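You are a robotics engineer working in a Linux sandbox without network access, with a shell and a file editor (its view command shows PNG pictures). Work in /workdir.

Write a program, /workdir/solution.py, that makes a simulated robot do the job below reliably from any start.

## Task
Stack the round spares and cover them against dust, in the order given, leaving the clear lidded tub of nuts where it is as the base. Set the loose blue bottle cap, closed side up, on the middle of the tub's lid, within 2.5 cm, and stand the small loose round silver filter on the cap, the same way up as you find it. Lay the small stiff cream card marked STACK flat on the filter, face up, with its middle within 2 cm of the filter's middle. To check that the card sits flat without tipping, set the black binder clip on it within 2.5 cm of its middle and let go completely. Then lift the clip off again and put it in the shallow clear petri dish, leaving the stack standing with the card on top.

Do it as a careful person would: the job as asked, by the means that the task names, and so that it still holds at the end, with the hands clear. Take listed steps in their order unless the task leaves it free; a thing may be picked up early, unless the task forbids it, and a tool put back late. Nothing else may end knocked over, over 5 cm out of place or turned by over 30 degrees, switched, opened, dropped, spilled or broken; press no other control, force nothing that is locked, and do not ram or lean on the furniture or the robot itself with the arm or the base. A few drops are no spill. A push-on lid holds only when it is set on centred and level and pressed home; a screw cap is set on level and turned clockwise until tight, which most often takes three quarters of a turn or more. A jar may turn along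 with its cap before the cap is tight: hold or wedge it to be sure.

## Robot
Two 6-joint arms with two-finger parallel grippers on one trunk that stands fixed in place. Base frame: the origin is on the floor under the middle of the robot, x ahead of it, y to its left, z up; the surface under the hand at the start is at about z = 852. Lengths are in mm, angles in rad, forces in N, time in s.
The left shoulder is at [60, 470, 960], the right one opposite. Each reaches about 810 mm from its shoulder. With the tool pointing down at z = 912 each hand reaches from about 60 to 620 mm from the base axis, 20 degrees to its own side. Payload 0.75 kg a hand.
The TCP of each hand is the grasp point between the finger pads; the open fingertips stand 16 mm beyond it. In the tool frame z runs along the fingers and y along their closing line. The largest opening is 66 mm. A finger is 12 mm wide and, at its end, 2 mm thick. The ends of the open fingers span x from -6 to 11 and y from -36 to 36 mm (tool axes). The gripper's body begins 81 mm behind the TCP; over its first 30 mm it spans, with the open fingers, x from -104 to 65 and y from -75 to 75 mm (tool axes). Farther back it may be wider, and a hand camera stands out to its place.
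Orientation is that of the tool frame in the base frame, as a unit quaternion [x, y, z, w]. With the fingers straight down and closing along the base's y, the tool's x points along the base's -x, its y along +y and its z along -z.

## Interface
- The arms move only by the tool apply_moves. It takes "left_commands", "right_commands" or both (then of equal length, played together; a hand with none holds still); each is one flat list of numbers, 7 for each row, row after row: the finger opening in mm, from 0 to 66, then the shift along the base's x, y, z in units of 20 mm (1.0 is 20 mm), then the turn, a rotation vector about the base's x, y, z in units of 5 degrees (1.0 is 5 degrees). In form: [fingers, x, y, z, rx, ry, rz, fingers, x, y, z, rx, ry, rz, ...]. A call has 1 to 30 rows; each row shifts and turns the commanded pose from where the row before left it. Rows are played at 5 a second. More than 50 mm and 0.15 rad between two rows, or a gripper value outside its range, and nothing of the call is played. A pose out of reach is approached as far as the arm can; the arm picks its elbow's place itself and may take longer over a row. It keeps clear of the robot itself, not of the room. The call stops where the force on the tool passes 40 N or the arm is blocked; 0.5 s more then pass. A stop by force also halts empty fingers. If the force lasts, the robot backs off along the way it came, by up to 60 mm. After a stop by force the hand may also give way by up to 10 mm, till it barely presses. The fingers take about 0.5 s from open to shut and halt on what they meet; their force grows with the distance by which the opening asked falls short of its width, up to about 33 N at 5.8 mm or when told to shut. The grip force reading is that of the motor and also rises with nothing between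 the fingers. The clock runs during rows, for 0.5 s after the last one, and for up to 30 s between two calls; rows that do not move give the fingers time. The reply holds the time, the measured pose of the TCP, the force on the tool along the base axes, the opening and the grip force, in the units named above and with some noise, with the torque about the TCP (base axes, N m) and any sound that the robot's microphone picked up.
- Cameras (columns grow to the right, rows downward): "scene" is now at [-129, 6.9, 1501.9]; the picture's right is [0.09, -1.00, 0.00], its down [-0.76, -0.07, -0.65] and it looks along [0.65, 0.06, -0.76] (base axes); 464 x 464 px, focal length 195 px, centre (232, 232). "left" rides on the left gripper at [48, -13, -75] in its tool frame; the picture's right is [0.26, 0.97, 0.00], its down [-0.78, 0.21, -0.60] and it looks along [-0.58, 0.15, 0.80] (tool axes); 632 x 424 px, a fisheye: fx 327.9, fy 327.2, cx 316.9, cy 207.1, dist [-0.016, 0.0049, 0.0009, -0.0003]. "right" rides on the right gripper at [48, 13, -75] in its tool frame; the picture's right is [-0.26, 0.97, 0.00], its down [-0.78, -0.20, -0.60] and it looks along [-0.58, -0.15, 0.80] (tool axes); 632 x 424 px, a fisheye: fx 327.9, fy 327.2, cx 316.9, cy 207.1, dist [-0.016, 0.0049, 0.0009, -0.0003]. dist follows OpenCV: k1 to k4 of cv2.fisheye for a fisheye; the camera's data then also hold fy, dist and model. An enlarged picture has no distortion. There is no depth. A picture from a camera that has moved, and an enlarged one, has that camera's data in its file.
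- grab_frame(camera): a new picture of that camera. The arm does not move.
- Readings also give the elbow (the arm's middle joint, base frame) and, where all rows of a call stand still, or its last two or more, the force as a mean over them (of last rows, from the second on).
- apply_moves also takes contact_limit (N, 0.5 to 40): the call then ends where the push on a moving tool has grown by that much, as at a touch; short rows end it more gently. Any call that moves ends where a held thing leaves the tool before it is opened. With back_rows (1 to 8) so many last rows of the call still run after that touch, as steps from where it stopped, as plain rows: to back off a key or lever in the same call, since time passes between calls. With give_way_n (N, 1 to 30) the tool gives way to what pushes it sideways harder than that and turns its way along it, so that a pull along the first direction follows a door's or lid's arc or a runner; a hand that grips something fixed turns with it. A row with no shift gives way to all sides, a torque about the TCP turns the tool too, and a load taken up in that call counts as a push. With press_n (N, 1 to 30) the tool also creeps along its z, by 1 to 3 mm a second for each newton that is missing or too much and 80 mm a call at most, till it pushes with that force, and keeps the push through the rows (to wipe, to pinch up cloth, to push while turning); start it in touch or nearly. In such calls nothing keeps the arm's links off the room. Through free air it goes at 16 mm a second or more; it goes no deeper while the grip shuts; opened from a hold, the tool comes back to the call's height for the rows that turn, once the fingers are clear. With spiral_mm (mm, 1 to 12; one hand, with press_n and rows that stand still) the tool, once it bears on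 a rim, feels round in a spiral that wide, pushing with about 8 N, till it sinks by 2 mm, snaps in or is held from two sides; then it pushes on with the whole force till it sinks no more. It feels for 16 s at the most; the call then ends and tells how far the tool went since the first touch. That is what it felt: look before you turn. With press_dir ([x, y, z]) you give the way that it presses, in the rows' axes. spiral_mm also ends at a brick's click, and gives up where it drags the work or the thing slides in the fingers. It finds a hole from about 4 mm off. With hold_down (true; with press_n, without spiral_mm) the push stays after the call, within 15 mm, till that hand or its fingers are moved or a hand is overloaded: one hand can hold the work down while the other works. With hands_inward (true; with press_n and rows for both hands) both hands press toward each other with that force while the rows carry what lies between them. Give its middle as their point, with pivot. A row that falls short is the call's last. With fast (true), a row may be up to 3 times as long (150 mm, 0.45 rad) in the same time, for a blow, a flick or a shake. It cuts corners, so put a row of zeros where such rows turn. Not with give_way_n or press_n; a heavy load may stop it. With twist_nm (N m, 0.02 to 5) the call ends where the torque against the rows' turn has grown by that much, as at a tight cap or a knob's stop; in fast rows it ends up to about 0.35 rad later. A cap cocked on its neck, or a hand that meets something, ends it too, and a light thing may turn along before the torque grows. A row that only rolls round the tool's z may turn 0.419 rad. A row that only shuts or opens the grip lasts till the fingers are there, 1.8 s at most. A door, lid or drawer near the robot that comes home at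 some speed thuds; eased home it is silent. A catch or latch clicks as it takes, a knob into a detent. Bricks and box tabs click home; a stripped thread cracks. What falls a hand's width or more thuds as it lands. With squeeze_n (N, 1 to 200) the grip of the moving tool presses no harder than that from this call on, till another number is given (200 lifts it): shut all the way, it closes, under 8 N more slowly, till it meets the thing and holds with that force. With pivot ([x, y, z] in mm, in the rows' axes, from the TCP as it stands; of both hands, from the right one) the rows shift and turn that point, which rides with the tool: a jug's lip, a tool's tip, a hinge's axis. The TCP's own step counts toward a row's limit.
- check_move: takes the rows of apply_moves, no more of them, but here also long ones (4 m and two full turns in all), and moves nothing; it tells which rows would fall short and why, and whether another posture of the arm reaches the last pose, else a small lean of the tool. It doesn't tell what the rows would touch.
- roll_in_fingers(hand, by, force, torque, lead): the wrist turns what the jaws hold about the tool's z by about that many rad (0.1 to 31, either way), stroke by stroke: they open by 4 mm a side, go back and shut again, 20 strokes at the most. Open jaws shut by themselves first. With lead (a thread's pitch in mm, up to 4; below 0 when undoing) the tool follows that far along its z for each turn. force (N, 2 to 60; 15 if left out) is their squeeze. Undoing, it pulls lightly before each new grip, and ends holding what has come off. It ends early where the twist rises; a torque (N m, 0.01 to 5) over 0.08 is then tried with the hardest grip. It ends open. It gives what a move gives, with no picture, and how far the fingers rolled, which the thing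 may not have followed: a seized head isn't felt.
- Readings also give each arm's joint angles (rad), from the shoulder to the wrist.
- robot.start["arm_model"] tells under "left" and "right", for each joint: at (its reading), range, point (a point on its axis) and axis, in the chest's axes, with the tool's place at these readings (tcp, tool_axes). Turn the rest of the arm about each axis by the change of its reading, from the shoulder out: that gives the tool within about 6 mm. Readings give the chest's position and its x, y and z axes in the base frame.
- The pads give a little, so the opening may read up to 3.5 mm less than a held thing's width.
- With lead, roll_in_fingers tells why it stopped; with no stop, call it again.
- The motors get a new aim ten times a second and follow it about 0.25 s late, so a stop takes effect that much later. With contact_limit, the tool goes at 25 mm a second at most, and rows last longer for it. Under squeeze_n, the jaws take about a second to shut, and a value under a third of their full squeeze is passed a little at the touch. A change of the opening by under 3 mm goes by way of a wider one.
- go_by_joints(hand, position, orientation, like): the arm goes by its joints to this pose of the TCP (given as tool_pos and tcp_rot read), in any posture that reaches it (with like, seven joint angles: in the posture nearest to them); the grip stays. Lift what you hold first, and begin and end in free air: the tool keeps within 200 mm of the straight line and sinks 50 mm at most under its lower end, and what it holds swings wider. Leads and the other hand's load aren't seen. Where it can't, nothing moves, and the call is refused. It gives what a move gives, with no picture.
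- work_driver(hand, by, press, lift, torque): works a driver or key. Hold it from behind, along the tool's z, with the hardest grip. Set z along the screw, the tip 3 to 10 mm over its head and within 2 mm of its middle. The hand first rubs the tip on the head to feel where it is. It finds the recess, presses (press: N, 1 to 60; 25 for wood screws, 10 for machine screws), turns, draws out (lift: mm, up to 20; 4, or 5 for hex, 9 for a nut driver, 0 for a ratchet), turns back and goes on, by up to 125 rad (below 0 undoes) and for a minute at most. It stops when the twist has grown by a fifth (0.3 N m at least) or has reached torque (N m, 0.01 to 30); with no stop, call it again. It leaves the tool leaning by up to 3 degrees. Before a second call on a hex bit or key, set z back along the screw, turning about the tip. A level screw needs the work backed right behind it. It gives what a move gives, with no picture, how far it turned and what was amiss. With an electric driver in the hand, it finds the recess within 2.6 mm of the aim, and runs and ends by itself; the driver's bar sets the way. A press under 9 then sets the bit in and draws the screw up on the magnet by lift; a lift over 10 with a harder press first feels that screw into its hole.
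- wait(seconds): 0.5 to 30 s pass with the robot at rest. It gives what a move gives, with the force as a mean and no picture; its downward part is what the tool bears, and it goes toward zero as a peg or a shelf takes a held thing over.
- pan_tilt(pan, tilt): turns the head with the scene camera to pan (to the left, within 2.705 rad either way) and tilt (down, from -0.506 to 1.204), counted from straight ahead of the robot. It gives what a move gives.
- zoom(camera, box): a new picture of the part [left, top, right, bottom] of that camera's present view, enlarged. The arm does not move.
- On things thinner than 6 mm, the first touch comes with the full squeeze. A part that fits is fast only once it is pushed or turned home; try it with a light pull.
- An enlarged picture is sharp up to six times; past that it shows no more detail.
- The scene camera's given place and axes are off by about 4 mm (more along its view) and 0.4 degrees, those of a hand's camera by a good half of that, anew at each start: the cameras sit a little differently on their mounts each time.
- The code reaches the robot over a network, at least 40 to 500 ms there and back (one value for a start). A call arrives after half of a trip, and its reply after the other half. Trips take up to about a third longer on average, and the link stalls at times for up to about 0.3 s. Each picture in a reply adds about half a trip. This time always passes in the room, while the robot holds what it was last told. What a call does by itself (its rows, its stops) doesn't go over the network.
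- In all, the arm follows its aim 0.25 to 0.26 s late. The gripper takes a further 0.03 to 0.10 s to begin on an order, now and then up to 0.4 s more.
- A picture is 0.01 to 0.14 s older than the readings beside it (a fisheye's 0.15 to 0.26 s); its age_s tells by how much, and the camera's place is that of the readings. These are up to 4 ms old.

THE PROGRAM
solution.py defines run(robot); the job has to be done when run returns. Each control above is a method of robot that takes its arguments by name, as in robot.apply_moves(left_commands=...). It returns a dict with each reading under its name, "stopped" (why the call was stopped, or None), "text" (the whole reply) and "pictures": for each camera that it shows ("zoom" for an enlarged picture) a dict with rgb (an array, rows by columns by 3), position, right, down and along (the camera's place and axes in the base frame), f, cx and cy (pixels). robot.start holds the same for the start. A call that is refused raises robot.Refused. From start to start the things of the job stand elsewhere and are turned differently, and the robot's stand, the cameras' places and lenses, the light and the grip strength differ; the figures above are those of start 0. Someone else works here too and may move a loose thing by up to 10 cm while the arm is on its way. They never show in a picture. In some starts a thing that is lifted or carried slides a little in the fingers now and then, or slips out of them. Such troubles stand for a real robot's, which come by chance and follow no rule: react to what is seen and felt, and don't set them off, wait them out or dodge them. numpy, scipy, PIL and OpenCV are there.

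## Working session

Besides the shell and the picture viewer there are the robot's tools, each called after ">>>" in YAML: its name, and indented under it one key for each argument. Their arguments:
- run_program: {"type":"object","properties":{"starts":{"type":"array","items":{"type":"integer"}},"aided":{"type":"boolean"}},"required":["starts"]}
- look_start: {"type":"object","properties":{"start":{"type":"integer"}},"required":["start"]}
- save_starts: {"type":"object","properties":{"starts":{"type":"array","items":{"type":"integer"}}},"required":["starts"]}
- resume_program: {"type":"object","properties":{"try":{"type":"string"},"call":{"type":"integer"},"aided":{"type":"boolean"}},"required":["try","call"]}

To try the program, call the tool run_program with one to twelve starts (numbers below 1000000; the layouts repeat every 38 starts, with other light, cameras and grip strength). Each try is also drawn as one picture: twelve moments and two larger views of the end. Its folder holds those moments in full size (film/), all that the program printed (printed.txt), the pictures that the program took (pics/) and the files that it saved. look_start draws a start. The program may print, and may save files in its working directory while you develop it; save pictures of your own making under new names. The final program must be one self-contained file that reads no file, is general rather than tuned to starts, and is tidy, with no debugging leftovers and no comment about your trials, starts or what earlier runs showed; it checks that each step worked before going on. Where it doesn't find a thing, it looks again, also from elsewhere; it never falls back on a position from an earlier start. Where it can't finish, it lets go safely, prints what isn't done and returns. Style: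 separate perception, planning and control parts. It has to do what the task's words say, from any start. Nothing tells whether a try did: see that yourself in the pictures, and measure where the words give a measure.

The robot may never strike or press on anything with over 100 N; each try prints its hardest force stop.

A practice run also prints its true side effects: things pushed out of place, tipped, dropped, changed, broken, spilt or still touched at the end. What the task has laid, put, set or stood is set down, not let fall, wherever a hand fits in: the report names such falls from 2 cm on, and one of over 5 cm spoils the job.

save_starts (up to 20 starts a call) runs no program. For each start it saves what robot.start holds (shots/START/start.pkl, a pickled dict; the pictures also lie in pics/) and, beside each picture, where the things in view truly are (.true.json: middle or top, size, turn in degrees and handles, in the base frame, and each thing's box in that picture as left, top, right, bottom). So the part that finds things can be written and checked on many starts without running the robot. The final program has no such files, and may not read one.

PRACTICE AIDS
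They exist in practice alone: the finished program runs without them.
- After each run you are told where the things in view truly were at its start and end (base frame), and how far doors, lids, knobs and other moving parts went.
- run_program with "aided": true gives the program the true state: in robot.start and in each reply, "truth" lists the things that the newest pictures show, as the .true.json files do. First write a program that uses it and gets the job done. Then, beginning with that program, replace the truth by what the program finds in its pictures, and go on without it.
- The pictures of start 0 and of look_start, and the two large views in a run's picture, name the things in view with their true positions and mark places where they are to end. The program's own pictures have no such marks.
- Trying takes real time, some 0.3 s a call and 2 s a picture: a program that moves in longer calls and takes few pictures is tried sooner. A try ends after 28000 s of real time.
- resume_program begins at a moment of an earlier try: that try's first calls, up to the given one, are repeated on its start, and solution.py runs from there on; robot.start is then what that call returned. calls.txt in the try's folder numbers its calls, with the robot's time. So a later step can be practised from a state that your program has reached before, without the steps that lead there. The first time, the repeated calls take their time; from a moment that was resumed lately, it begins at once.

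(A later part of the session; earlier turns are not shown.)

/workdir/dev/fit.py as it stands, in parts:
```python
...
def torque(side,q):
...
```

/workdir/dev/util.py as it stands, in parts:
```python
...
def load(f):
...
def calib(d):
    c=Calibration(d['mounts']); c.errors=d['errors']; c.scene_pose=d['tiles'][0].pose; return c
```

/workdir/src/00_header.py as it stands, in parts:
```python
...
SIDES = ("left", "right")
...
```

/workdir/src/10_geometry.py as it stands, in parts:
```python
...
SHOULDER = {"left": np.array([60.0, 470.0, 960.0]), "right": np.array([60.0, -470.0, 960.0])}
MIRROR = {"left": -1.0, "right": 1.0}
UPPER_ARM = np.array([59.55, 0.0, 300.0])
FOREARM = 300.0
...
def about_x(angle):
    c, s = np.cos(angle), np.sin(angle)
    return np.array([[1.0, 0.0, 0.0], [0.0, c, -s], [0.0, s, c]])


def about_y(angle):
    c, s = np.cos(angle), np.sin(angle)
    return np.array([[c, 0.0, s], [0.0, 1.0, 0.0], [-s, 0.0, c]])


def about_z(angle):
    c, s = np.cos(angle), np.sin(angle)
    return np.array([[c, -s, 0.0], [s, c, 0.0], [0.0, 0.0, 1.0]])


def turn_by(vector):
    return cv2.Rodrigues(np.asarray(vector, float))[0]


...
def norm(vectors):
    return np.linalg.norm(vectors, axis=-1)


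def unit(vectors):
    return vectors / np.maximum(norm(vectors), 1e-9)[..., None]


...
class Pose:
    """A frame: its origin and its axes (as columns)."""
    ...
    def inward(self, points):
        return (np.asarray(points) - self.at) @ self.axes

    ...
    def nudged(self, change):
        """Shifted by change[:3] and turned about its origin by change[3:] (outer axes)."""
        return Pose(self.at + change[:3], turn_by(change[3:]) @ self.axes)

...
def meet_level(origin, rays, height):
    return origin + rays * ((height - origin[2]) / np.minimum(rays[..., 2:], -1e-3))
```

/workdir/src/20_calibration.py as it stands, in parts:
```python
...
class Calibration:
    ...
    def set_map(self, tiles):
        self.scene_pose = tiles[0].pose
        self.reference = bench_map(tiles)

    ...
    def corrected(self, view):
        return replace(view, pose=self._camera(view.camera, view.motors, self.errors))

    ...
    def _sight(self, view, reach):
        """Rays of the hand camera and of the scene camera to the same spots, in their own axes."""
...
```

View /workdir/view/a.png

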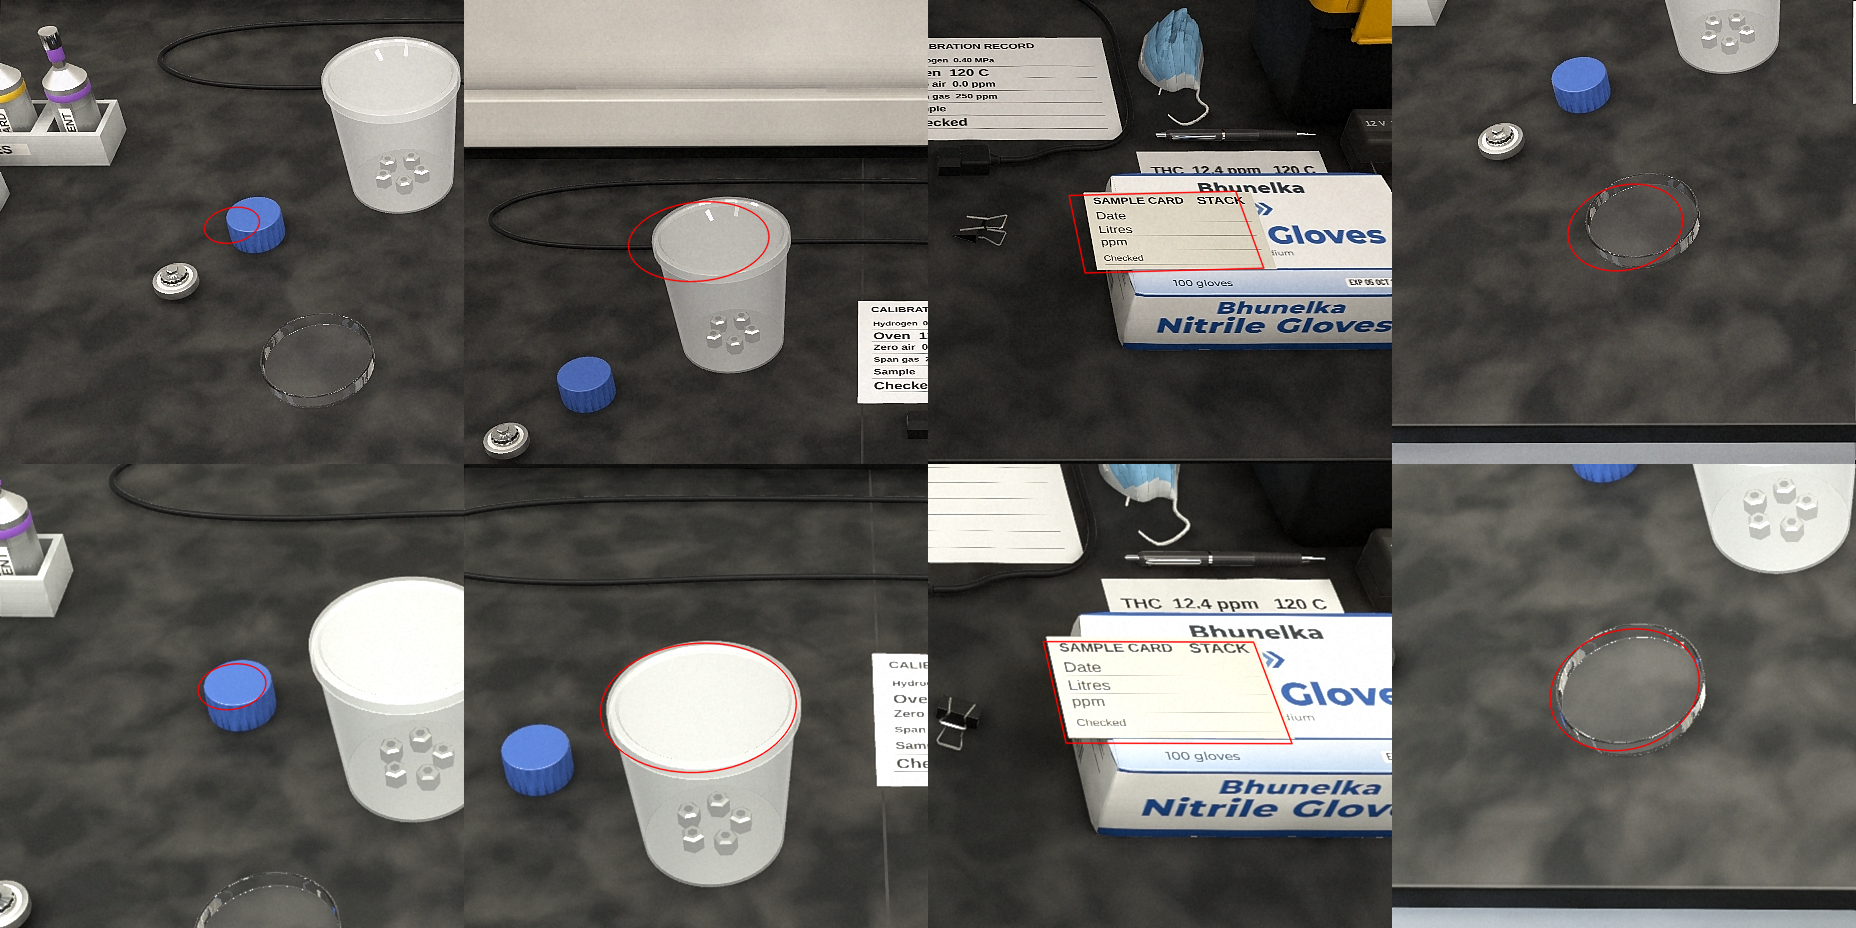

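```bash
cd /workdir/dev; cat > fit2.py <<'E'
from util import *
from fit import torque
def chain(side,q,x):
    g=MIRROR[side]
    A=turn_by(x['baser'])@about_z(g*q[0])@about_x(x['skew'][0])@about_y(q[1])
    el=SHOULDER[side]+x['baset']+A@(UPPER_ARM+x['upper'])
    A=A@about_x(x['skew'][1])@about_y(q[2]); wr=el+A@(np.array([0,0,FOREARM])+x['fore'])
    A=A@about_z(g*q[3])@about_x(x['skew'][2])@about_y(q[4])@about_x(x['skew'][3])@about_z(g*q[5])
    return Pose(wr+200*A[:,2],A)
P={'off':[.03,.015,.015,.06,.06,.06],'camt':[2]*3,'camr':[.004]*3,'baset':[15]*3,'baser':[.01,.01,1e-9],'upper':[3]*3,'fore':[3]*3,'skew':[.01]*4,'comp':[1e-9,.003,.003,.03,.03,.03],'gain':[.01]*6}
def fit(cal,use,verbose=True,extra=None):
    keys=[(s,k) for s in SIDES for k in P]+[('scene','t'),('scene','r')]
    sig={(s,k):np.array(P[k],float)*(k in use) for s in SIDES for k in P}; sig['scene','t']=np.array([4.]*3); sig['scene','r']=np.array([.007]*3)
    S=np.concatenate([sig[k] for k in keys]); act=S>1e-8
    def unpack(z):
        x=np.zeros(len(S)); x[act]=z*S[act]; o={'left':{},'right':{},'scene':{}}; i=0
        for k in keys: o[k[0]][k[1]]=x[i:i+len(sig[k])]; i+=len(sig[k])
        return o
    tq={v:torque(v.camera,v.motors) for v in cal.sightings}
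    def res(z):
        x=unpack(z); sc=cal.scene_pose.nudged(np.r_[x['scene']['t'],x['scene']['r']]); out=[]
        for v,(own,sr) in cal.sightings.items():
            a=x[v.camera]; cam=chain(v.camera,v.motors*(1+a['gain'])+a['off']+a['comp']*tq[v],a)@cal.mounts[v.camera].nudged(np.r_[a['camt'],a['camr']])
            out.append(unit(cam.inward(meet_level(sc.at,sr@sc.axes.T,852)))-own)
        r=np.concatenate(out); r=r/(1+(norm(r)[:,None]/.004)**2)**.25
        return np.r_[r.ravel()/.004,z]
    r=least_squares(res,np.zeros(act.sum()),method='lm'); x=unpack(r.x)
    print(use[3:],'cost %.1f prior %.1f'%(r.cost*2,(r.x**2).sum()),'scene',x['scene']['t'],np.degrees(x['scene']['r']))
    if verbose:
        for s in SIDES: print('    ',s,*[f"{k}{x[s][k]*(1 if k in('camt','baset','upper','fore') else 57.3)}" for k in use])
    return x
def build(run):
    d=load(run+'/survey.pkl'); cal=calib(d); cal.set_map(d['tiles'])
    for v in d['views']:
        s=cal._sight(cal.corrected(v),3)
        if s is not None: cal.sightings[v]=s
    return d,cal
if __name__=='__main__':
  for run in sys.argv[1:]:
    d,cal=build(run); b=['off','camt','camr']; print(run)
    for ex in([],['baset'],['baset','baser'],['baset','upper','fore'],['baset','skew'],['baset','comp'],['baset','gain']):
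        fit(cal,b+ex,verbose=len(ex)<2 or 'comp' in ex)
E
python3 fit2.py ../runs/007_start19 ../runs/007_start37
```

```text
../runs/007_start19
[] cost 279.7 prior 56.5 scene [16.02  4.27 -3.91] [ 0.33 -0.21 -1.82]
     left off[ 1.97  0.33 -0.27 -1.2  -5.78 -1.97] camt[-3.4   0.82  0.9 ] camr[ 0.27 -0.05  0.01]
     right off[-2.63 -0.59  0.6   2.73  1.61  4.43] camt[-0.35 -1.82 -0.17] camr[-0.17 -0.    0.04]
['baset'] cost 235.4 prior 18.4 scene [ 2.02 -0.   -3.03] [ 0.36 -0.18 -0.1 ]
     left off[ 0.25  0.44 -0.27 -1.21 -5.89 -1.98] camt[-3.43  0.83  1.38] camr[ 0.29 -0.02  0.01] baset[-28.38   1.43   1.54]
     right off[-0.89 -0.25  0.26  2.83  1.55  4.43] camt[-0.59 -1.34  0.33] camr[-0.13  0.05  0.03] baset[-0.06 -1.43  1.13]
['baset', 'baser'] cost 229.6 prior 17.3 scene [ 2.06 -0.09 -2.1 ] [ 0.37 -0.12 -0.1 ]
['baset', 'upper', 'fore'] cost 232.1 prior 18.1 scene [ 2.08 -0.15 -1.54] [ 0.38 -0.14 -0.11]
['baset', 'skew'] cost 221.6 prior 17.2 scene [ 1.99 -0.06 -2.72] [ 0.36 -0.14 -0.12]
['baset', 'comp'] cost 224.7 prior 18.3 scene [ 1.99 -0.02 -2.43] [ 0.35 -0.15 -0.11]
     left off[ 0.25  0.61 -0.13 -1.18 -5.93 -1.99] camt[-2.63  0.77  1.49] camr[ 0.28 -0.1   0.01] baset[-28.46   1.47   2.61] comp[ 0.   -0.   -0.03  0.11 -0.02 -1.48]
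     right off[-0.88 -0.22  0.16  2.87  1.76  4.44] camt[-0.14 -1.31 -1.17] camr[-0.11  0.02  0.03] baset[ 0.5  -1.22 -0.36] comp[ 0.    0.   -0.   -0.05 -0.24  0.57]
['baset', 'gain'] cost 222.1 prior 17.1 scene [ 1.82  0.01 -1.34] [ 0.34 -0.13 -0.11]
../runs/007_start37
[] cost 183.7 prior 11.2 scene [ 1.1  -4.82  4.26] [-0.05  0.3   0.25]
     left off[-0.14  0.1  -0.09  1.13 -1.79  4.06] camt[-1.12  0.06 -0.44] camr[-0.18 -0.06 -0.02]
     right off[ 1.    0.31 -0.41 -3.56 -0.9  -1.34] camt[-2.29  0.19 -2.1 ] camr[ 0.08 -0.08 -0.01]
['baset'] cost 180.4 prior 9.2 scene [ 0.16 -0.47  4.67] [-0.03  0.31 -0.02]
     left off[ 0.13  0.13 -0.06  1.13 -1.84  4.05] camt[-1.12  0.04 -0.22] camr[-0.18 -0.05 -0.02] baset[1.3  3.9  0.79]
     right off[ 0.72  0.49 -0.46 -3.53 -1.02 -1.35] camt[-2.22  0.33 -1.58] camr[ 0.09 -0.09 -0.02] baset[-3.5   2.76  1.69]
['baset', 'baser'] cost 173.1 prior 9.9 scene [ 0.22 -0.56  4.56] [-0.04  0.32 -0.02]
['baset', 'upper', 'fore'] cost 175.5 prior 10.6 scene [ 0.43 -0.52  3.4 ] [-0.05  0.32 -0.  ]
['baset', 'skew'] cost 176.2 prior 11.2 scene [ 0.29 -0.52  5.23] [-0.07  0.31 -0.  ]
['baset', 'comp'] cost 178.4 prior 8.9 scene [ 0.19 -0.44  4.  ] [-0.04  0.31 -0.02]
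     left off[ 0.12 -0.1   0.1   1.14 -1.84  4.05] camt[-1.25  0.07 -0.77] camr[-0.19 -0.03 -0.02] baset[ 1.26  3.12 -0.29] comp[ 0.    0.01 -0.   -0.09 -0.08 -0.2 ]
     right off[ 0.71  0.22 -0.3  -3.54 -1.15 -1.37] camt[-2.55  0.33 -1.42] camr[ 0.08 -0.04 -0.02] baset[-3.9   3.02  1.8 ] comp[ 0.    0.02  0.01 -0.13  0.02 -0.17]
['baset', 'gain'] cost 177.3 prior 8.7 scene [ 0.12 -0.51  3.44] [-0.05  0.31 -0.02]
```

```bash
cd /workdir && ls && ls src dev && cat build.py && cat src/00_header.py src/10_geometry.py
```

```text
build.py
dev
mont.py
pics
runs
shots
solution.py
src
start0
tabulate.py
view
dev:
__pycache__
base.py
err0.py
err1.py
fit.py
fit2.py
fr.py
reg.py
reg2.py
sol.py
t1.py
t2.py
util.py
x1.py
x_common.py

src:
00_header.py
10_geometry.py
20_calibration.py
50_planning.py
60_control.py
import glob,sys
parts=[open(f).read().strip('\n') for f in sorted(glob.glob('/workdir/src/*.py'))]
lib='\n\n\n'.join(parts)+'\n'
open('/workdir/dev/sol.py','w').write(lib)
tail=''.join('\n\n'+open(f).read() for f in sys.argv[1:])
open('/workdir/solution.py','w').write(lib+tail)
compile(lib+tail,'solution.py','exec')
"""Stack a cap, a filter and a card on a tub, test the card with a binder clip, put the clip away.

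Lengths are in mm, angles in rad, places in the robot's base frame.  The parts of the file:

  geometry    arm kinematics and camera models
  perception  self-calibration on the bench's pattern; finding and measuring the things
  planning    hand poses and paths that are in reach and clear of the things
  control     moving the soft-jointed arms and the fingers
  job         the steps, each checked before the next
"""
from dataclasses import dataclass, field, replace

import cv2
import numpy as np
from scipy.optimize import least_squares
from scipy.spatial.transform import Rotation

BENCH_Z = 852.0
UP = np.array([0.0, 0.0, 1.0])
SIDES = ("left", "right")


class Trouble(Exception):
    """A step could not be done."""
# ======================================================================================
# Geometry
# ======================================================================================

SHOULDER = {"left": np.array([60.0, 470.0, 960.0]), "right": np.array([60.0, -470.0, 960.0])}
MIRROR = {"left": -1.0, "right": 1.0}
UPPER_ARM = np.array([59.55, 0.0, 300.0])
FOREARM = 300.0
WRIST_TO_TCP = 200.0
JOINT_RANGE = np.array([[-3.054, 3.054], [-1.815, 1.221], [0.035, 3.106],
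                        [-3.054, 3.054], [-1.832, 2.199], [-3.054, 3.054]])


def about_x(angle):
    c, s = np.cos(angle), np.sin(angle)
    return np.array([[1.0, 0.0, 0.0], [0.0, c, -s], [0.0, s, c]])


def about_y(angle):
    c, s = np.cos(angle), np.sin(angle)
    return np.array([[c, 0.0, s], [0.0, 1.0, 0.0], [-s, 0.0, c]])


def about_z(angle):
    c, s = np.cos(angle), np.sin(angle)
    return np.array([[c, -s, 0.0], [s, c, 0.0], [0.0, 0.0, 1.0]])


def turn_by(vector):
    return cv2.Rodrigues(np.asarray(vector, float))[0]


def turn_of(matrix):
    return Rotation.from_matrix(matrix).as_rotvec()


def norm(vectors):
    return np.linalg.norm(vectors, axis=-1)


def unit(vectors):
    return vectors / np.maximum(norm(vectors), 1e-9)[..., None]


def wrap(angle, period=2 * np.pi):
    return (angle + period / 2) % period - period / 2


def bearing(vector):
    return np.arctan2(vector[1], vector[0])


@dataclass(frozen=True, eq=False)
class Pose:
    """A frame: its origin and its axes (as columns)."""
    at: np.ndarray
    axes: np.ndarray = field(default_factory=lambda: np.eye(3))

    def __matmul__(self, inner):
        return Pose(self.outward(inner.at), self.axes @ inner.axes)

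    def outward(self, points):
        return np.asarray(points) @ self.axes.T + self.at

    def inward(self, points):
        return (np.asarray(points) - self.at) @ self.axes

    def inverse(self):
        return Pose(-self.at @ self.axes, self.axes.T)

    def shifted(self, shift):
        return Pose(self.at + shift, self.axes)

    def nudged(self, change):
        """Shifted by change[:3] and turned about its origin by change[3:] (outer axes)."""
        return Pose(self.at + change[:3], turn_by(change[3:]) @ self.axes)

    def change_to(self, other):
        return np.r_[other.at - self.at, turn_of(other.axes @ self.axes.T)]

    @property
    def yaw(self):
        return bearing(self.axes[:, 0])

    @property
    def lean(self):
        return np.arccos(np.clip(self.axes[2, 2], -1.0, 1.0))


def level_pose(at, yaw=0.0):
    return Pose(np.array(at, float), about_z(yaw))


def hand_axes(heading, tilt, roll=0.0):
    """Fingers swung from straight down towards `heading` by `tilt`, then rolled."""
    return about_z(heading) @ about_y(np.pi - tilt) @ about_z(roll)


def arm_chain(side, joints):
    """The elbow, the wrist and the pose of the TCP."""
    mirror = MIRROR[side]
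    axes = about_z(mirror * joints[0]) @ about_y(joints[1])
    elbow = SHOULDER[side] + axes @ UPPER_ARM
    axes = axes @ about_y(joints[2])
    wrist = elbow + FOREARM * axes[:, 2]
    axes = axes @ about_z(mirror * joints[3]) @ about_y(joints[4]) @ about_z(mirror * joints[5])
    return elbow, wrist, Pose(wrist + WRIST_TO_TCP * axes[:, 2], axes)


def forward(side, joints):
    return arm_chain(side, joints)[2]


def jacobian(side, joints):
    pose = forward(side, joints)
    return np.array([pose.change_to(forward(side, joints + step)) / 1e-4
                     for step in 1e-4 * np.eye(6)]).T


def postures(side, pose, margin=0.1):
    """The elbow-up joint vectors that give this pose, `margin` inside the joints' ranges."""
    mirror, upper = MIRROR[side], norm(UPPER_ARM)
    wrist = pose.at - WRIST_TO_TCP * pose.axes[:, 2] - SHOULDER[side]
    span = norm(wrist)
    if not 100.0 < span < upper + FOREARM:
        return []
    heading, slope = bearing(wrist), np.arctan2(norm(wrist[:2]), wrist[2])
    above = np.arccos((upper ** 2 + span ** 2 - FOREARM ** 2) / (2 * upper * span))
    below = np.arccos((FOREARM ** 2 + span ** 2 - upper ** 2) / (2 * FOREARM * span))
    shoulder = slope - above - np.arctan2(UPPER_ARM[0], UPPER_ARM[2])
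    rest = (about_z(heading) @ about_y(slope + below)).T @ pose.axes
    found = []
    for flip in (1.0, -1.0):
        joints = np.array([mirror * heading, shoulder, slope + below - shoulder,
                           mirror * np.arctan2(flip * rest[1, 2], flip * rest[0, 2]),
                           flip * np.arccos(np.clip(rest[2, 2], -1.0, 1.0)),
                           mirror * np.arctan2(flip * rest[2, 1], -flip * rest[2, 0])])
        if np.all(joints > JOINT_RANGE[:, 0] + margin) and np.all(joints < JOINT_RANGE[:, 1] - margin):
            found.append(joints)
    return found


def nearest_posture(side, pose, joints):
    found = postures(side, pose, margin=0.03)
    return min(found, key=lambda other: np.abs(other - joints).sum()) if found else None


def joints_for(side, pose, guess):
    """Sharpen coarse joint readings with the finer reading of the tool's pose."""
    weight = np.repeat([1 / 0.1, 1 / 0.0007], 3)
    slope = weight[:, None] * jacobian(side, guess)
    miss = weight * forward(side, guess).change_to(pose)
    return guess + np.linalg.solve(slope.T @ slope + np.eye(6) / 0.0007 ** 2, slope.T @ miss)


@dataclass(frozen=True, eq=False)
class View:
    """A picture, the pose of its camera (axes: right, down, along) and its lens."""
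    camera: str
    rgb: np.ndarray
    pose: Pose
    focal: np.ndarray
    centre: np.ndarray
    fisheye: np.ndarray = None
    motors: np.ndarray = None
    opening: float = 66.0

    @property
    def size(self):
        return np.array(self.rgb.shape[1::-1])

    def project(self, points):
        """Pixel (column, row) of each point; far outside the picture if it lies behind."""
        local = self.pose.inward(points)
        if self.fisheye is None:
            flat = local[..., :2] / np.maximum(local[..., 2:], 1e-3)
        else:
            radius = np.maximum(norm(local[..., :2]), 1e-9)
            angle = np.minimum(np.arctan2(radius, local[..., 2]), 1.6)
            flat = local[..., :2] * (angle * self._stretch(angle) / radius)[..., None]
        return np.clip(self.centre + self.focal * flat, -2e4, 2e4)

    def rays(self, pixels):
        flat = (np.asarray(pixels, float) - self.centre) / self.focal
        if self.fisheye is not None:
            radius = angle = np.maximum(norm(flat), 1e-9)
            for _ in range(4):
                angle = radius / self._stretch(angle)
            flat = flat * (np.tan(np.minimum(angle, 1.5)) / radius)[..., None]
        return unit(np.concatenate([flat, np.ones_like(flat[..., :1])], -1)) @ self.pose.axes.T

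    def on_level(self, pixels, height):
        return meet_level(self.pose.at, self.rays(pixels), height)

    def shows(self, points, border=2.0):
        pixels = self.project(points)
        return np.all((pixels > border) & (pixels < self.size - 1 - border), axis=-1)

    def _stretch(self, angle):
        return 1 + sum(k * angle ** (2 * n + 2) for n, k in enumerate(self.fisheye))


def meet_level(origin, rays, height):
    return origin + rays * ((height - origin[2]) / np.minimum(rays[..., 2:], -1e-3))
```

```bash
cd /workdir && cat src/20_calibration.py src/50_planning.py src/60_control.py
```

```text
# ======================================================================================
# Perception: self-calibration on the bench's mottled pattern
# ======================================================================================

CELL = 2.0
BENCH_AREA = ((200.0, 860.0), (-500.0, 620.0))
FINGER_HULL = np.array([[x, y, z] for z, xs, ys in ((17, (-7, 12), (-1, 3)), (-20, (-13, 16), (-1, 24)),
                                                    (-50, (-17, 19), (-1, 48)), (-85, (-17, 19), (-1, 48)))
                        for x in xs for y in ys], float)


def level_grid(area, height, cell):
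    xs, ys = (np.arange(low, high, cell) for low, high in area)
    return np.stack([*np.meshgrid(xs, ys, indexing="ij"), np.full((len(xs), len(ys)), height)], -1)


BENCH_GRID = level_grid(BENCH_AREA, BENCH_Z, CELL)


def sample(image, pixels):
    """Values of an image at an array (rows x columns x 2) of sub-pixel places."""
    pixels = pixels.astype(np.float32)
    return cv2.remap(image, pixels[..., 0], pixels[..., 1], cv2.INTER_LINEAR,
                     borderMode=cv2.BORDER_REPLICATE)


def blur(image, sigma):
    return cv2.GaussianBlur(image, (0, 0), sigma)


def grow(mask, pixels):
    disc = cv2.getStructuringElement(cv2.MORPH_ELLIPSE, (2 * pixels + 1,) * 2)
    return cv2.dilate(mask.astype(np.uint8), disc) > 0


def brightness(view):
    return np.log(view.rgb.astype(np.float32).mean(-1) + 4.0)


def finger_mask(view, hand):
    """Where the fingers of the hand that carries this camera are in its picture."""
    mask = np.zeros(view.rgb.shape[:2], np.uint8)
    share = np.linspace(0.0, 1.0, 6)[:, None, None, None]
    hull = (FINGER_HULL[:, None] * share + FINGER_HULL[None] * (1 - share)).reshape(-1, 3)
    for sign in (1.0, -1.0):
        points = hand.outward((hull + [0.0, view.opening / 2, 0.0]) * [1.0, sign, 1.0])
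        points = points[view.pose.inward(points)[:, 2] > 8.0]
        cv2.fillConvexPoly(mask, cv2.convexHull(view.project(points).astype(np.int32)), 1)
    return mask > 0


def bench_pattern(view, grid, hidden=None):
    """The band-passed picture laid on the bench, and where it shows bare bench."""
    pixels = view.project(grid)
    valid = view.shows(grid, 3.0) & (unit(grid - view.pose.at)[..., 2] < -0.3)
    if hidden is not None:
        valid &= sample(grow(hidden, 6).astype(np.uint8), pixels) == 0
    shade = sample(blur(brightness(view), 0.8), pixels)
    if valid.any():
        odd = np.abs(shade - np.percentile(shade[valid], 30)) > 0.75
        valid &= ~grow(odd & valid, 2)
    weight = valid.astype(np.float32)
    fine, coarse = (blur(shade * weight, s) / (blur(weight, s) + 1e-4) for s in (1.0, 8.0))
    return np.clip(fine - coarse, -0.3, 0.3) * weight, valid


def bench_map(tiles):
    """One pattern of the whole bench from the scene camera's enlarged tiles."""
    total, weights = 0.0, 1e-6
    for tile in tiles:
        pattern, valid = bench_pattern(tile, BENCH_GRID)
        weight = np.minimum(cv2.distanceTransform(valid.astype(np.uint8), cv2.DIST_L2, 3), 20.0)
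        total, weights = total + pattern * weight, weights + weight
    return (total / weights).astype(np.float32)


def peak_offset(before, peak, after):
    return 0.5 * (before - after) / np.minimum(before - 2 * peak + after, -1e-9)


def match_patterns(pattern, valid, reference, reach, half=9):
    """Grid cells of `pattern` and the cells of `reference` that show the same spot."""
    reference = np.pad(reference, reach)
    stride = 5 if reach < 20 else 8
    filled = cv2.blur(valid.astype(np.float32), (2 * half + 1,) * 2, borderType=cv2.BORDER_CONSTANT)
    pairs = []
    for i, j in stride * np.argwhere(filled[::stride, ::stride] > 0.85):
        patch = pattern[max(i - half, 0):i + half + 1, max(j - half, 0):j + half + 1]
        if patch.shape != (2 * half + 1,) * 2 or patch.std() < 0.008:
            continue
        window = reference[i - half:i + half + 2 * reach + 1, j - half:j + half + 2 * reach + 1]
        score = cv2.matchTemplate(window, patch, cv2.TM_CCOEFF_NORMED)
        a, b = np.unravel_index(score.argmax(), score.shape)
        if score[a, b] > 0.65 and 0 < min(a, b) and max(a, b) < 2 * reach:
            pairs.append([i, j, i + a - reach + peak_offset(*score[a - 1:a + 2, b]),
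                          j + b - reach + peak_offset(*score[a, b - 1:b + 2])])
    if len(pairs) < 25:
        return None
    pairs = np.array(pairs, np.float32)
    agree = cv2.findHomography(pairs[:, :2].copy(), pairs[:, 2:].copy(), cv2.RANSAC,
                               0.7 if reach < 5 else 2.0)[1]
    if agree is None or agree.sum() < max(25, 0.3 * len(pairs)):
        return None
    return pairs[agree.ravel() > 0]


class Calibration:
    """Joint offsets, camera mounts and bench height that make all cameras agree on the bench."""

    ARM_SPREAD = np.r_[0.03, 0.015, 0.015, 0.06, 0.06, 0.06, [2.0] * 3, [0.004] * 3]
    SPREAD = np.r_[ARM_SPREAD, ARM_SPREAD, [5.0] * 3, [0.007] * 3, 1.0]
    PART = {"left": slice(0, 12), "right": slice(12, 24), "scene": slice(24, 30)}

    def __init__(self, mounts):
        self.mounts = mounts
        self.errors = np.zeros(len(self.SPREAD))
        self.scene_pose = None
        self.reference = None
        self.sightings = {}

    def set_map(self, tiles):
        self.scene_pose = tiles[0].pose
        self.reference = bench_map(tiles)

    @property
    def bench(self):
        return BENCH_Z + self.errors[-1]

    def offsets(self, side):
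        return self.errors[self.PART[side]][:6]

    def hand(self, view):
        return forward(view.camera, view.motors + self.offsets(view.camera))

    def corrected(self, view):
        return replace(view, pose=self._camera(view.camera, view.motors, self.errors))

    def hidden(self, view):
        if view.camera == "scene":
            return np.zeros(view.rgb.shape[:2], bool)
        return finger_mask(view, self.hand(view))

    def learn(self, view, reaches):
        """Match a hand camera's picture to the map, ever more narrowly; tell if that worked."""
        before = self.errors
        for reach in reaches:
            sighting = self._sight(self.corrected(view), reach)
            if sighting is None:
                self.sightings.pop(view, None)
                self.errors = before
                return False
            self.sightings[view] = sighting
            self._solve()
        return True

    def misfit(self, side):
        """The angle by which this hand's pictures typically still disagree with the map."""
        misses = [norm(self._miss(view, self.errors)) for view in self.sightings if view.camera == side]
        return np.median(np.concatenate(misses)) if misses else np.inf

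    def _camera(self, camera, motors, errors):
        part = errors[self.PART[camera]]
        if camera == "scene":
            return self.scene_pose.nudged(part)
        return forward(camera, motors + part[:6]) @ self.mounts[camera].nudged(part[6:])

    def _spots(self, scene_rays, errors):
        scene = self._camera("scene", None, errors)
        return meet_level(scene.at, scene_rays @ scene.axes.T, BENCH_Z + errors[-1])

    def _sight(self, view, reach):
        """Rays of the hand camera and of the scene camera to the same spots, in their own axes."""
        def scene_rays(cells):
            spots = BENCH_GRID[0, 0] + CELL * np.concatenate([cells, 0 * cells[..., :1]], -1)
            return unit(self.scene_pose.inward(spots))

        grid = self._spots(unit(self.scene_pose.inward(BENCH_GRID)), self.errors)
        pairs = match_patterns(*bench_pattern(view, grid, self.hidden(view)), self.reference, reach)
        if pairs is None:
            return None
        pairs = pairs[np.linspace(0, len(pairs) - 1, min(len(pairs), 120)).astype(int)].astype(float)
        own = unit(view.pose.inward(self._spots(scene_rays(pairs[:, :2]), self.errors)))
        return own, scene_rays(pairs[:, 2:])

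    def _miss(self, view, errors):
        own, scene_rays = self.sightings[view]
        camera = self._camera(view.camera, view.motors, errors)
        return unit(camera.inward(self._spots(scene_rays, errors))) - own

    def _solve(self):
        def misses(scaled):
            errors = scaled * self.SPREAD
            rays = np.concatenate([self._miss(view, errors) for view in self.sightings])
            rays = rays / (1 + (norm(rays)[:, None] / 0.004) ** 2) ** 0.25
            return np.r_[rays.ravel() / 0.004, scaled]

        self.errors = least_squares(misses, self.errors / self.SPREAD, method="lm",
                                    xtol=1e-4, ftol=1e-5).x * self.SPREAD
def straight_path(side, joints, target):
    """Joint vectors along the straight line to a pose, or None where the arm cannot follow it."""
    start = forward(side, joints)
    change = start.change_to(target)
    steps = int(np.ceil(max(norm(change[:3]) / 15.0, norm(change[3:]) / 0.06, 1e-9)))
    path = [joints]
    for step in range(1, steps + 1):
        joints = nearest_posture(side, start.nudged(change * step / steps), joints)
        if joints is None or np.abs(joints - path[-1]).max() > 0.5:
            return None
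        path.append(joints)
    return path[1:]
# ======================================================================================
# Control
# ======================================================================================

OPEN = 66.0
LIGHT_JOINTS = np.array([True, False, False, True, True, True])


class Blocked(Trouble):
    """A move was stopped before its end."""


def friction_band(side, joints):
    """Middle and half width of the range by which each joint's aim can lead it while it rests."""
    elbow, wrist, tool = arm_chain(side, joints)
    outward = unit(np.r_[(wrist - SHOULDER[side])[:2], 0.0])
    levers = (np.array([elbow, wrist, tool.at]) - SHOULDER[side]) @ outward / 1000.0
    load = levers @ [11.0, 13.0, 4.6]
    middle = [0.0, -0.0023 * load, -0.006, 0.0, 0.0, 0.0]
    half = [0.002, 0.010 + 0.0008 * abs(load), 0.008, 0.003, 0.004, 0.003]
    return np.array(middle), np.array(half)


class Link:
    """The robot, its latest readings and its cameras."""

    def __init__(self, robot):
        self.robot = robot
        self.readings = robot.start
        self.calibration = Calibration({
            side: self._tool(side).inverse() @ self._pose(robot.start["pictures"][side]) for side in SIDES})
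        self._wide = {name: self._view(name, picture) for name, picture in robot.start["pictures"].items()}

    def call(self, control, **arguments):
        try:
            reply = getattr(self.robot, control)(**arguments)
        except self.robot.Refused as refusal:
            raise Trouble(f"{control} was refused: {refusal}") from refusal
        if "left_tool_pos" in reply:
            self.readings = reply
        return reply

    def motors(self, side, tool=None):
        coarse = np.delete(self.readings[f"{side}_joint angles"], 2)
        return joints_for(side, tool or self._tool(side), coarse)

    def picture(self, camera):
        """A full picture, placed by the readings alone."""
        picture = self.call("grab_frame", camera=camera)["pictures"][camera]
        self._wide[camera] = self._view(camera, picture)
        return self._wide[camera]

    def enlarged(self, camera, middle, half):
        """An enlarged square of the camera's view, placed by the readings alone."""
        size = self._wide[camera].size
        half = min(max(half, size[0] / 12), size.min() / 2)
        middle = np.clip(middle, half, size - half)
        box = [float(edge) for edge in np.r_[middle - half, middle + half]]
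        return self._view(camera, self.call("zoom", camera=camera, box=box)["pictures"]["zoom"])

    def outlook(self, camera):
        """What the camera covers now, without taking a picture."""
        motors = None if camera == "scene" else self.motors(camera)
        return self.calibration.corrected(replace(self._wide[camera], motors=motors))

    def close_up(self, camera, points):
        """A calibrated, enlarged picture that holds these points."""
        pixels = self.outlook(camera).project(points)
        low, high = pixels.min(0), pixels.max(0)
        return self.calibration.corrected(self.enlarged(camera, (low + high) / 2, (high - low).max() / 2))

    def _tool(self, side):
        return Pose(np.array(self.readings[f"{side}_tool_pos"]),
                    Rotation.from_quat(self.readings[f"{side}_tcp_rot"]).as_matrix())

    @staticmethod
    def _pose(picture):
        axes = np.array([picture["right"], picture["down"], picture["along"]]).T
        return Pose(np.array(picture["position"]), Rotation.from_matrix(axes).as_matrix())

    def _view(self, camera, picture):
        view = View(camera, picture["rgb"], self._pose(picture),
                    np.array([picture["f"], picture.get("fy", picture["f"])]),
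                    np.array([picture["cx"], picture["cy"]]) - 0.5,
                    picture["dist"] if picture.get("model") == "fisheye" else None)
        if camera == "scene":
            return view
        tool = view.pose @ self.calibration.mounts[camera].inverse()
        return replace(view, motors=self.motors(camera, tool), opening=self.readings[f"{camera}_grip_width"])


class Arm:
    """One arm.  Poses and joints are the calibrated ones; friction is made up for joint by joint."""

    def __init__(self, link, side):
        self.link, self.side = link, side
        self.opening = OPEN
        self._forget_aim()

    @property
    def joints(self):
        return self.link.motors(self.side) + self.link.calibration.offsets(self.side)

    @property
    def pose(self):
        return forward(self.side, self.joints)

    @property
    def width(self):
        return self.link.readings[f"{self.side}_grip_width"]

    def follow(self, path, pace=30.0, **options):
        """Go through these joint vectors, by about `pace` mm a row, easing in and out."""
        knots = np.array([self.joints, *path])
        poses = [forward(self.side, joints) for joints in knots]
        changes = np.array([a.change_to(b) for a, b in zip(poses, poses[1:])])
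        lengths = np.maximum(norm(changes[:, :3]), 330.0 * np.abs(np.diff(knots, axis=0)).max(1))
        lengths = np.r_[0.0, np.cumsum(np.maximum(lengths, 330.0 * norm(changes[:, 3:])) + 1e-6)]
        rows = int(np.ceil(1.3 * lengths[-1] / pace))
        time = np.arange(1, rows + 1) / rows
        along = lengths[-1] * (time - 0.3 * np.sin(2 * np.pi * time) / (2 * np.pi))
        self._drive(np.array([np.interp(along, lengths, column) for column in knots.T]).T, **options)

    def straight(self, target, pace=20.0, **options):
        path = straight_path(self.side, self.joints, target)
        if path is None:
            raise Trouble(f"the {self.side} hand cannot go straight to {target.at.round()}")
        self.follow(path, pace, **options)

    def swing(self, joints):
        """Go to a posture through free air, also where the wrist has to flip."""
        aim = joints - self.link.calibration.offsets(self.side)
        pose = forward(self.side, aim)
        reply = self.link.call("go_by_joints", hand=self.side, position=pose.at.tolist(),
                               orientation=Rotation.from_matrix(pose.axes).as_quat().tolist(),
                               like=np.insert(aim, 2, 0.0).tolist())
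        self._check(reply)
        middle, half = friction_band(self.side, joints)
        self._aim = aim
        self._lead = np.clip((joints - self.joints - middle) / half, -1.0, 1.0)

    def settle(self, target, point=(0.0, 0.0, 0.0), tolerance=0.8, lean=0.03, tries=10):
        """Bring a point of the hand to where `target` has it; the wrist does the fine work."""
        for _ in range(tries):
            miss = self._miss(self.pose, target, point)
            if norm(miss[:3]) < tolerance and norm(miss[3:]) < lean:
                break
            goal = self.wrist_posture(target, point)
            miss = self._miss(forward(self.side, goal), target, point)
            if norm(miss[:3]) > 0.9 * tolerance or norm(miss[3:]) > 0.9 * lean:
                goal = nearest_posture(self.side, target, self.joints)
            if goal is None:
                raise Trouble(f"{target.at.round()} is out of the {self.side} hand's reach")
            self.follow([goal], pace=8.0)
        return norm(self._miss(self.pose, target, point)[:3])

    def wrist_posture(self, target, point=(0.0, 0.0, 0.0)):
        """The joints that come nearest to `target` with shoulder and elbow left as they are."""
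        joints, weight = self.joints, np.repeat([1.0, 25.0], 3)
        for _ in range(3):
            pose, slope = forward(self.side, joints), jacobian(self.side, joints)
            slope[:3] += np.cross(slope[3:].T, pose.axes @ point).T
            slope = np.vstack([weight[:, None] * slope[:, LIGHT_JOINTS], 3.0 * np.eye(4)])
            miss = np.r_[weight * self._miss(pose, target, point), np.zeros(4)]
            joints[LIGHT_JOINTS] += np.linalg.lstsq(slope, miss, rcond=None)[0]
        return joints

    def fingers(self, opening, rows=1, **options):
        """Open or shut the fingers evenly over so many rows."""
        openings = np.linspace(self.opening, opening, rows + 1)[1:]
        self._play([self._aim] * (rows + 2), [*openings, opening, opening], **options)

    @staticmethod
    def _miss(pose, target, point):
        return np.r_[target.outward(point) - pose.outward(point), pose.change_to(target)[3:]]

    def _drive(self, path, **options):
        """Play one row for each joint vector, then rest the aims in the middle of their bands."""
        start = self.joints
        middle, half = friction_band(self.side, start)
        bias = self._aim - start - middle - self._lead * half
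        moving = np.abs(np.r_[[start], path] - start).max(0) > 0.0008
        aims, lead, last = [], self._lead, start
        for joints in path:
            lead = np.where(np.abs(joints - last) > 1e-5, np.sign(joints - last), lead) * moving
            middle, half = friction_band(self.side, joints)
            aims.append(joints + bias + middle + lead * half)
            last = joints
        aims += [aims[-1]] * 2
        self._play(aims, [self.opening] * len(aims), **options)
        self._lead = np.clip((self._aim - bias - self.joints - middle) / half, -1.0, 1.0)

    def _play(self, aims, openings, **options):
        rows, pose = [], forward(self.side, self._aim)
        for aim, opening in zip(aims, openings):
            change = pose.change_to(forward(self.side, aim))
            parts = int(np.ceil(max(norm(change[:3]) / 48.0, norm(change[3:]) / 0.145, 1e-9)))
            rows += [np.r_[opening, change[:3] / 20.0 / parts, np.degrees(change[3:]) / 5.0 / parts]] * parts
            pose = pose.nudged(change)
        self._aim, self.opening = aims[-1], openings[-1]
        for batch in np.array_split(np.array(rows), int(np.ceil(len(rows) / 30))):
            self._check(self.link.call("apply_moves", **{f"{self.side}_commands": batch.ravel().tolist()},
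                                       **options))

    def _check(self, reply):
        if reply["stopped"]:
            self._forget_aim()
            raise Blocked(f"the {self.side} arm was stopped: {reply['stopped']}")

    def _forget_aim(self):
        self._aim, self._lead = self.link.motors(self.side), np.zeros(6)
```

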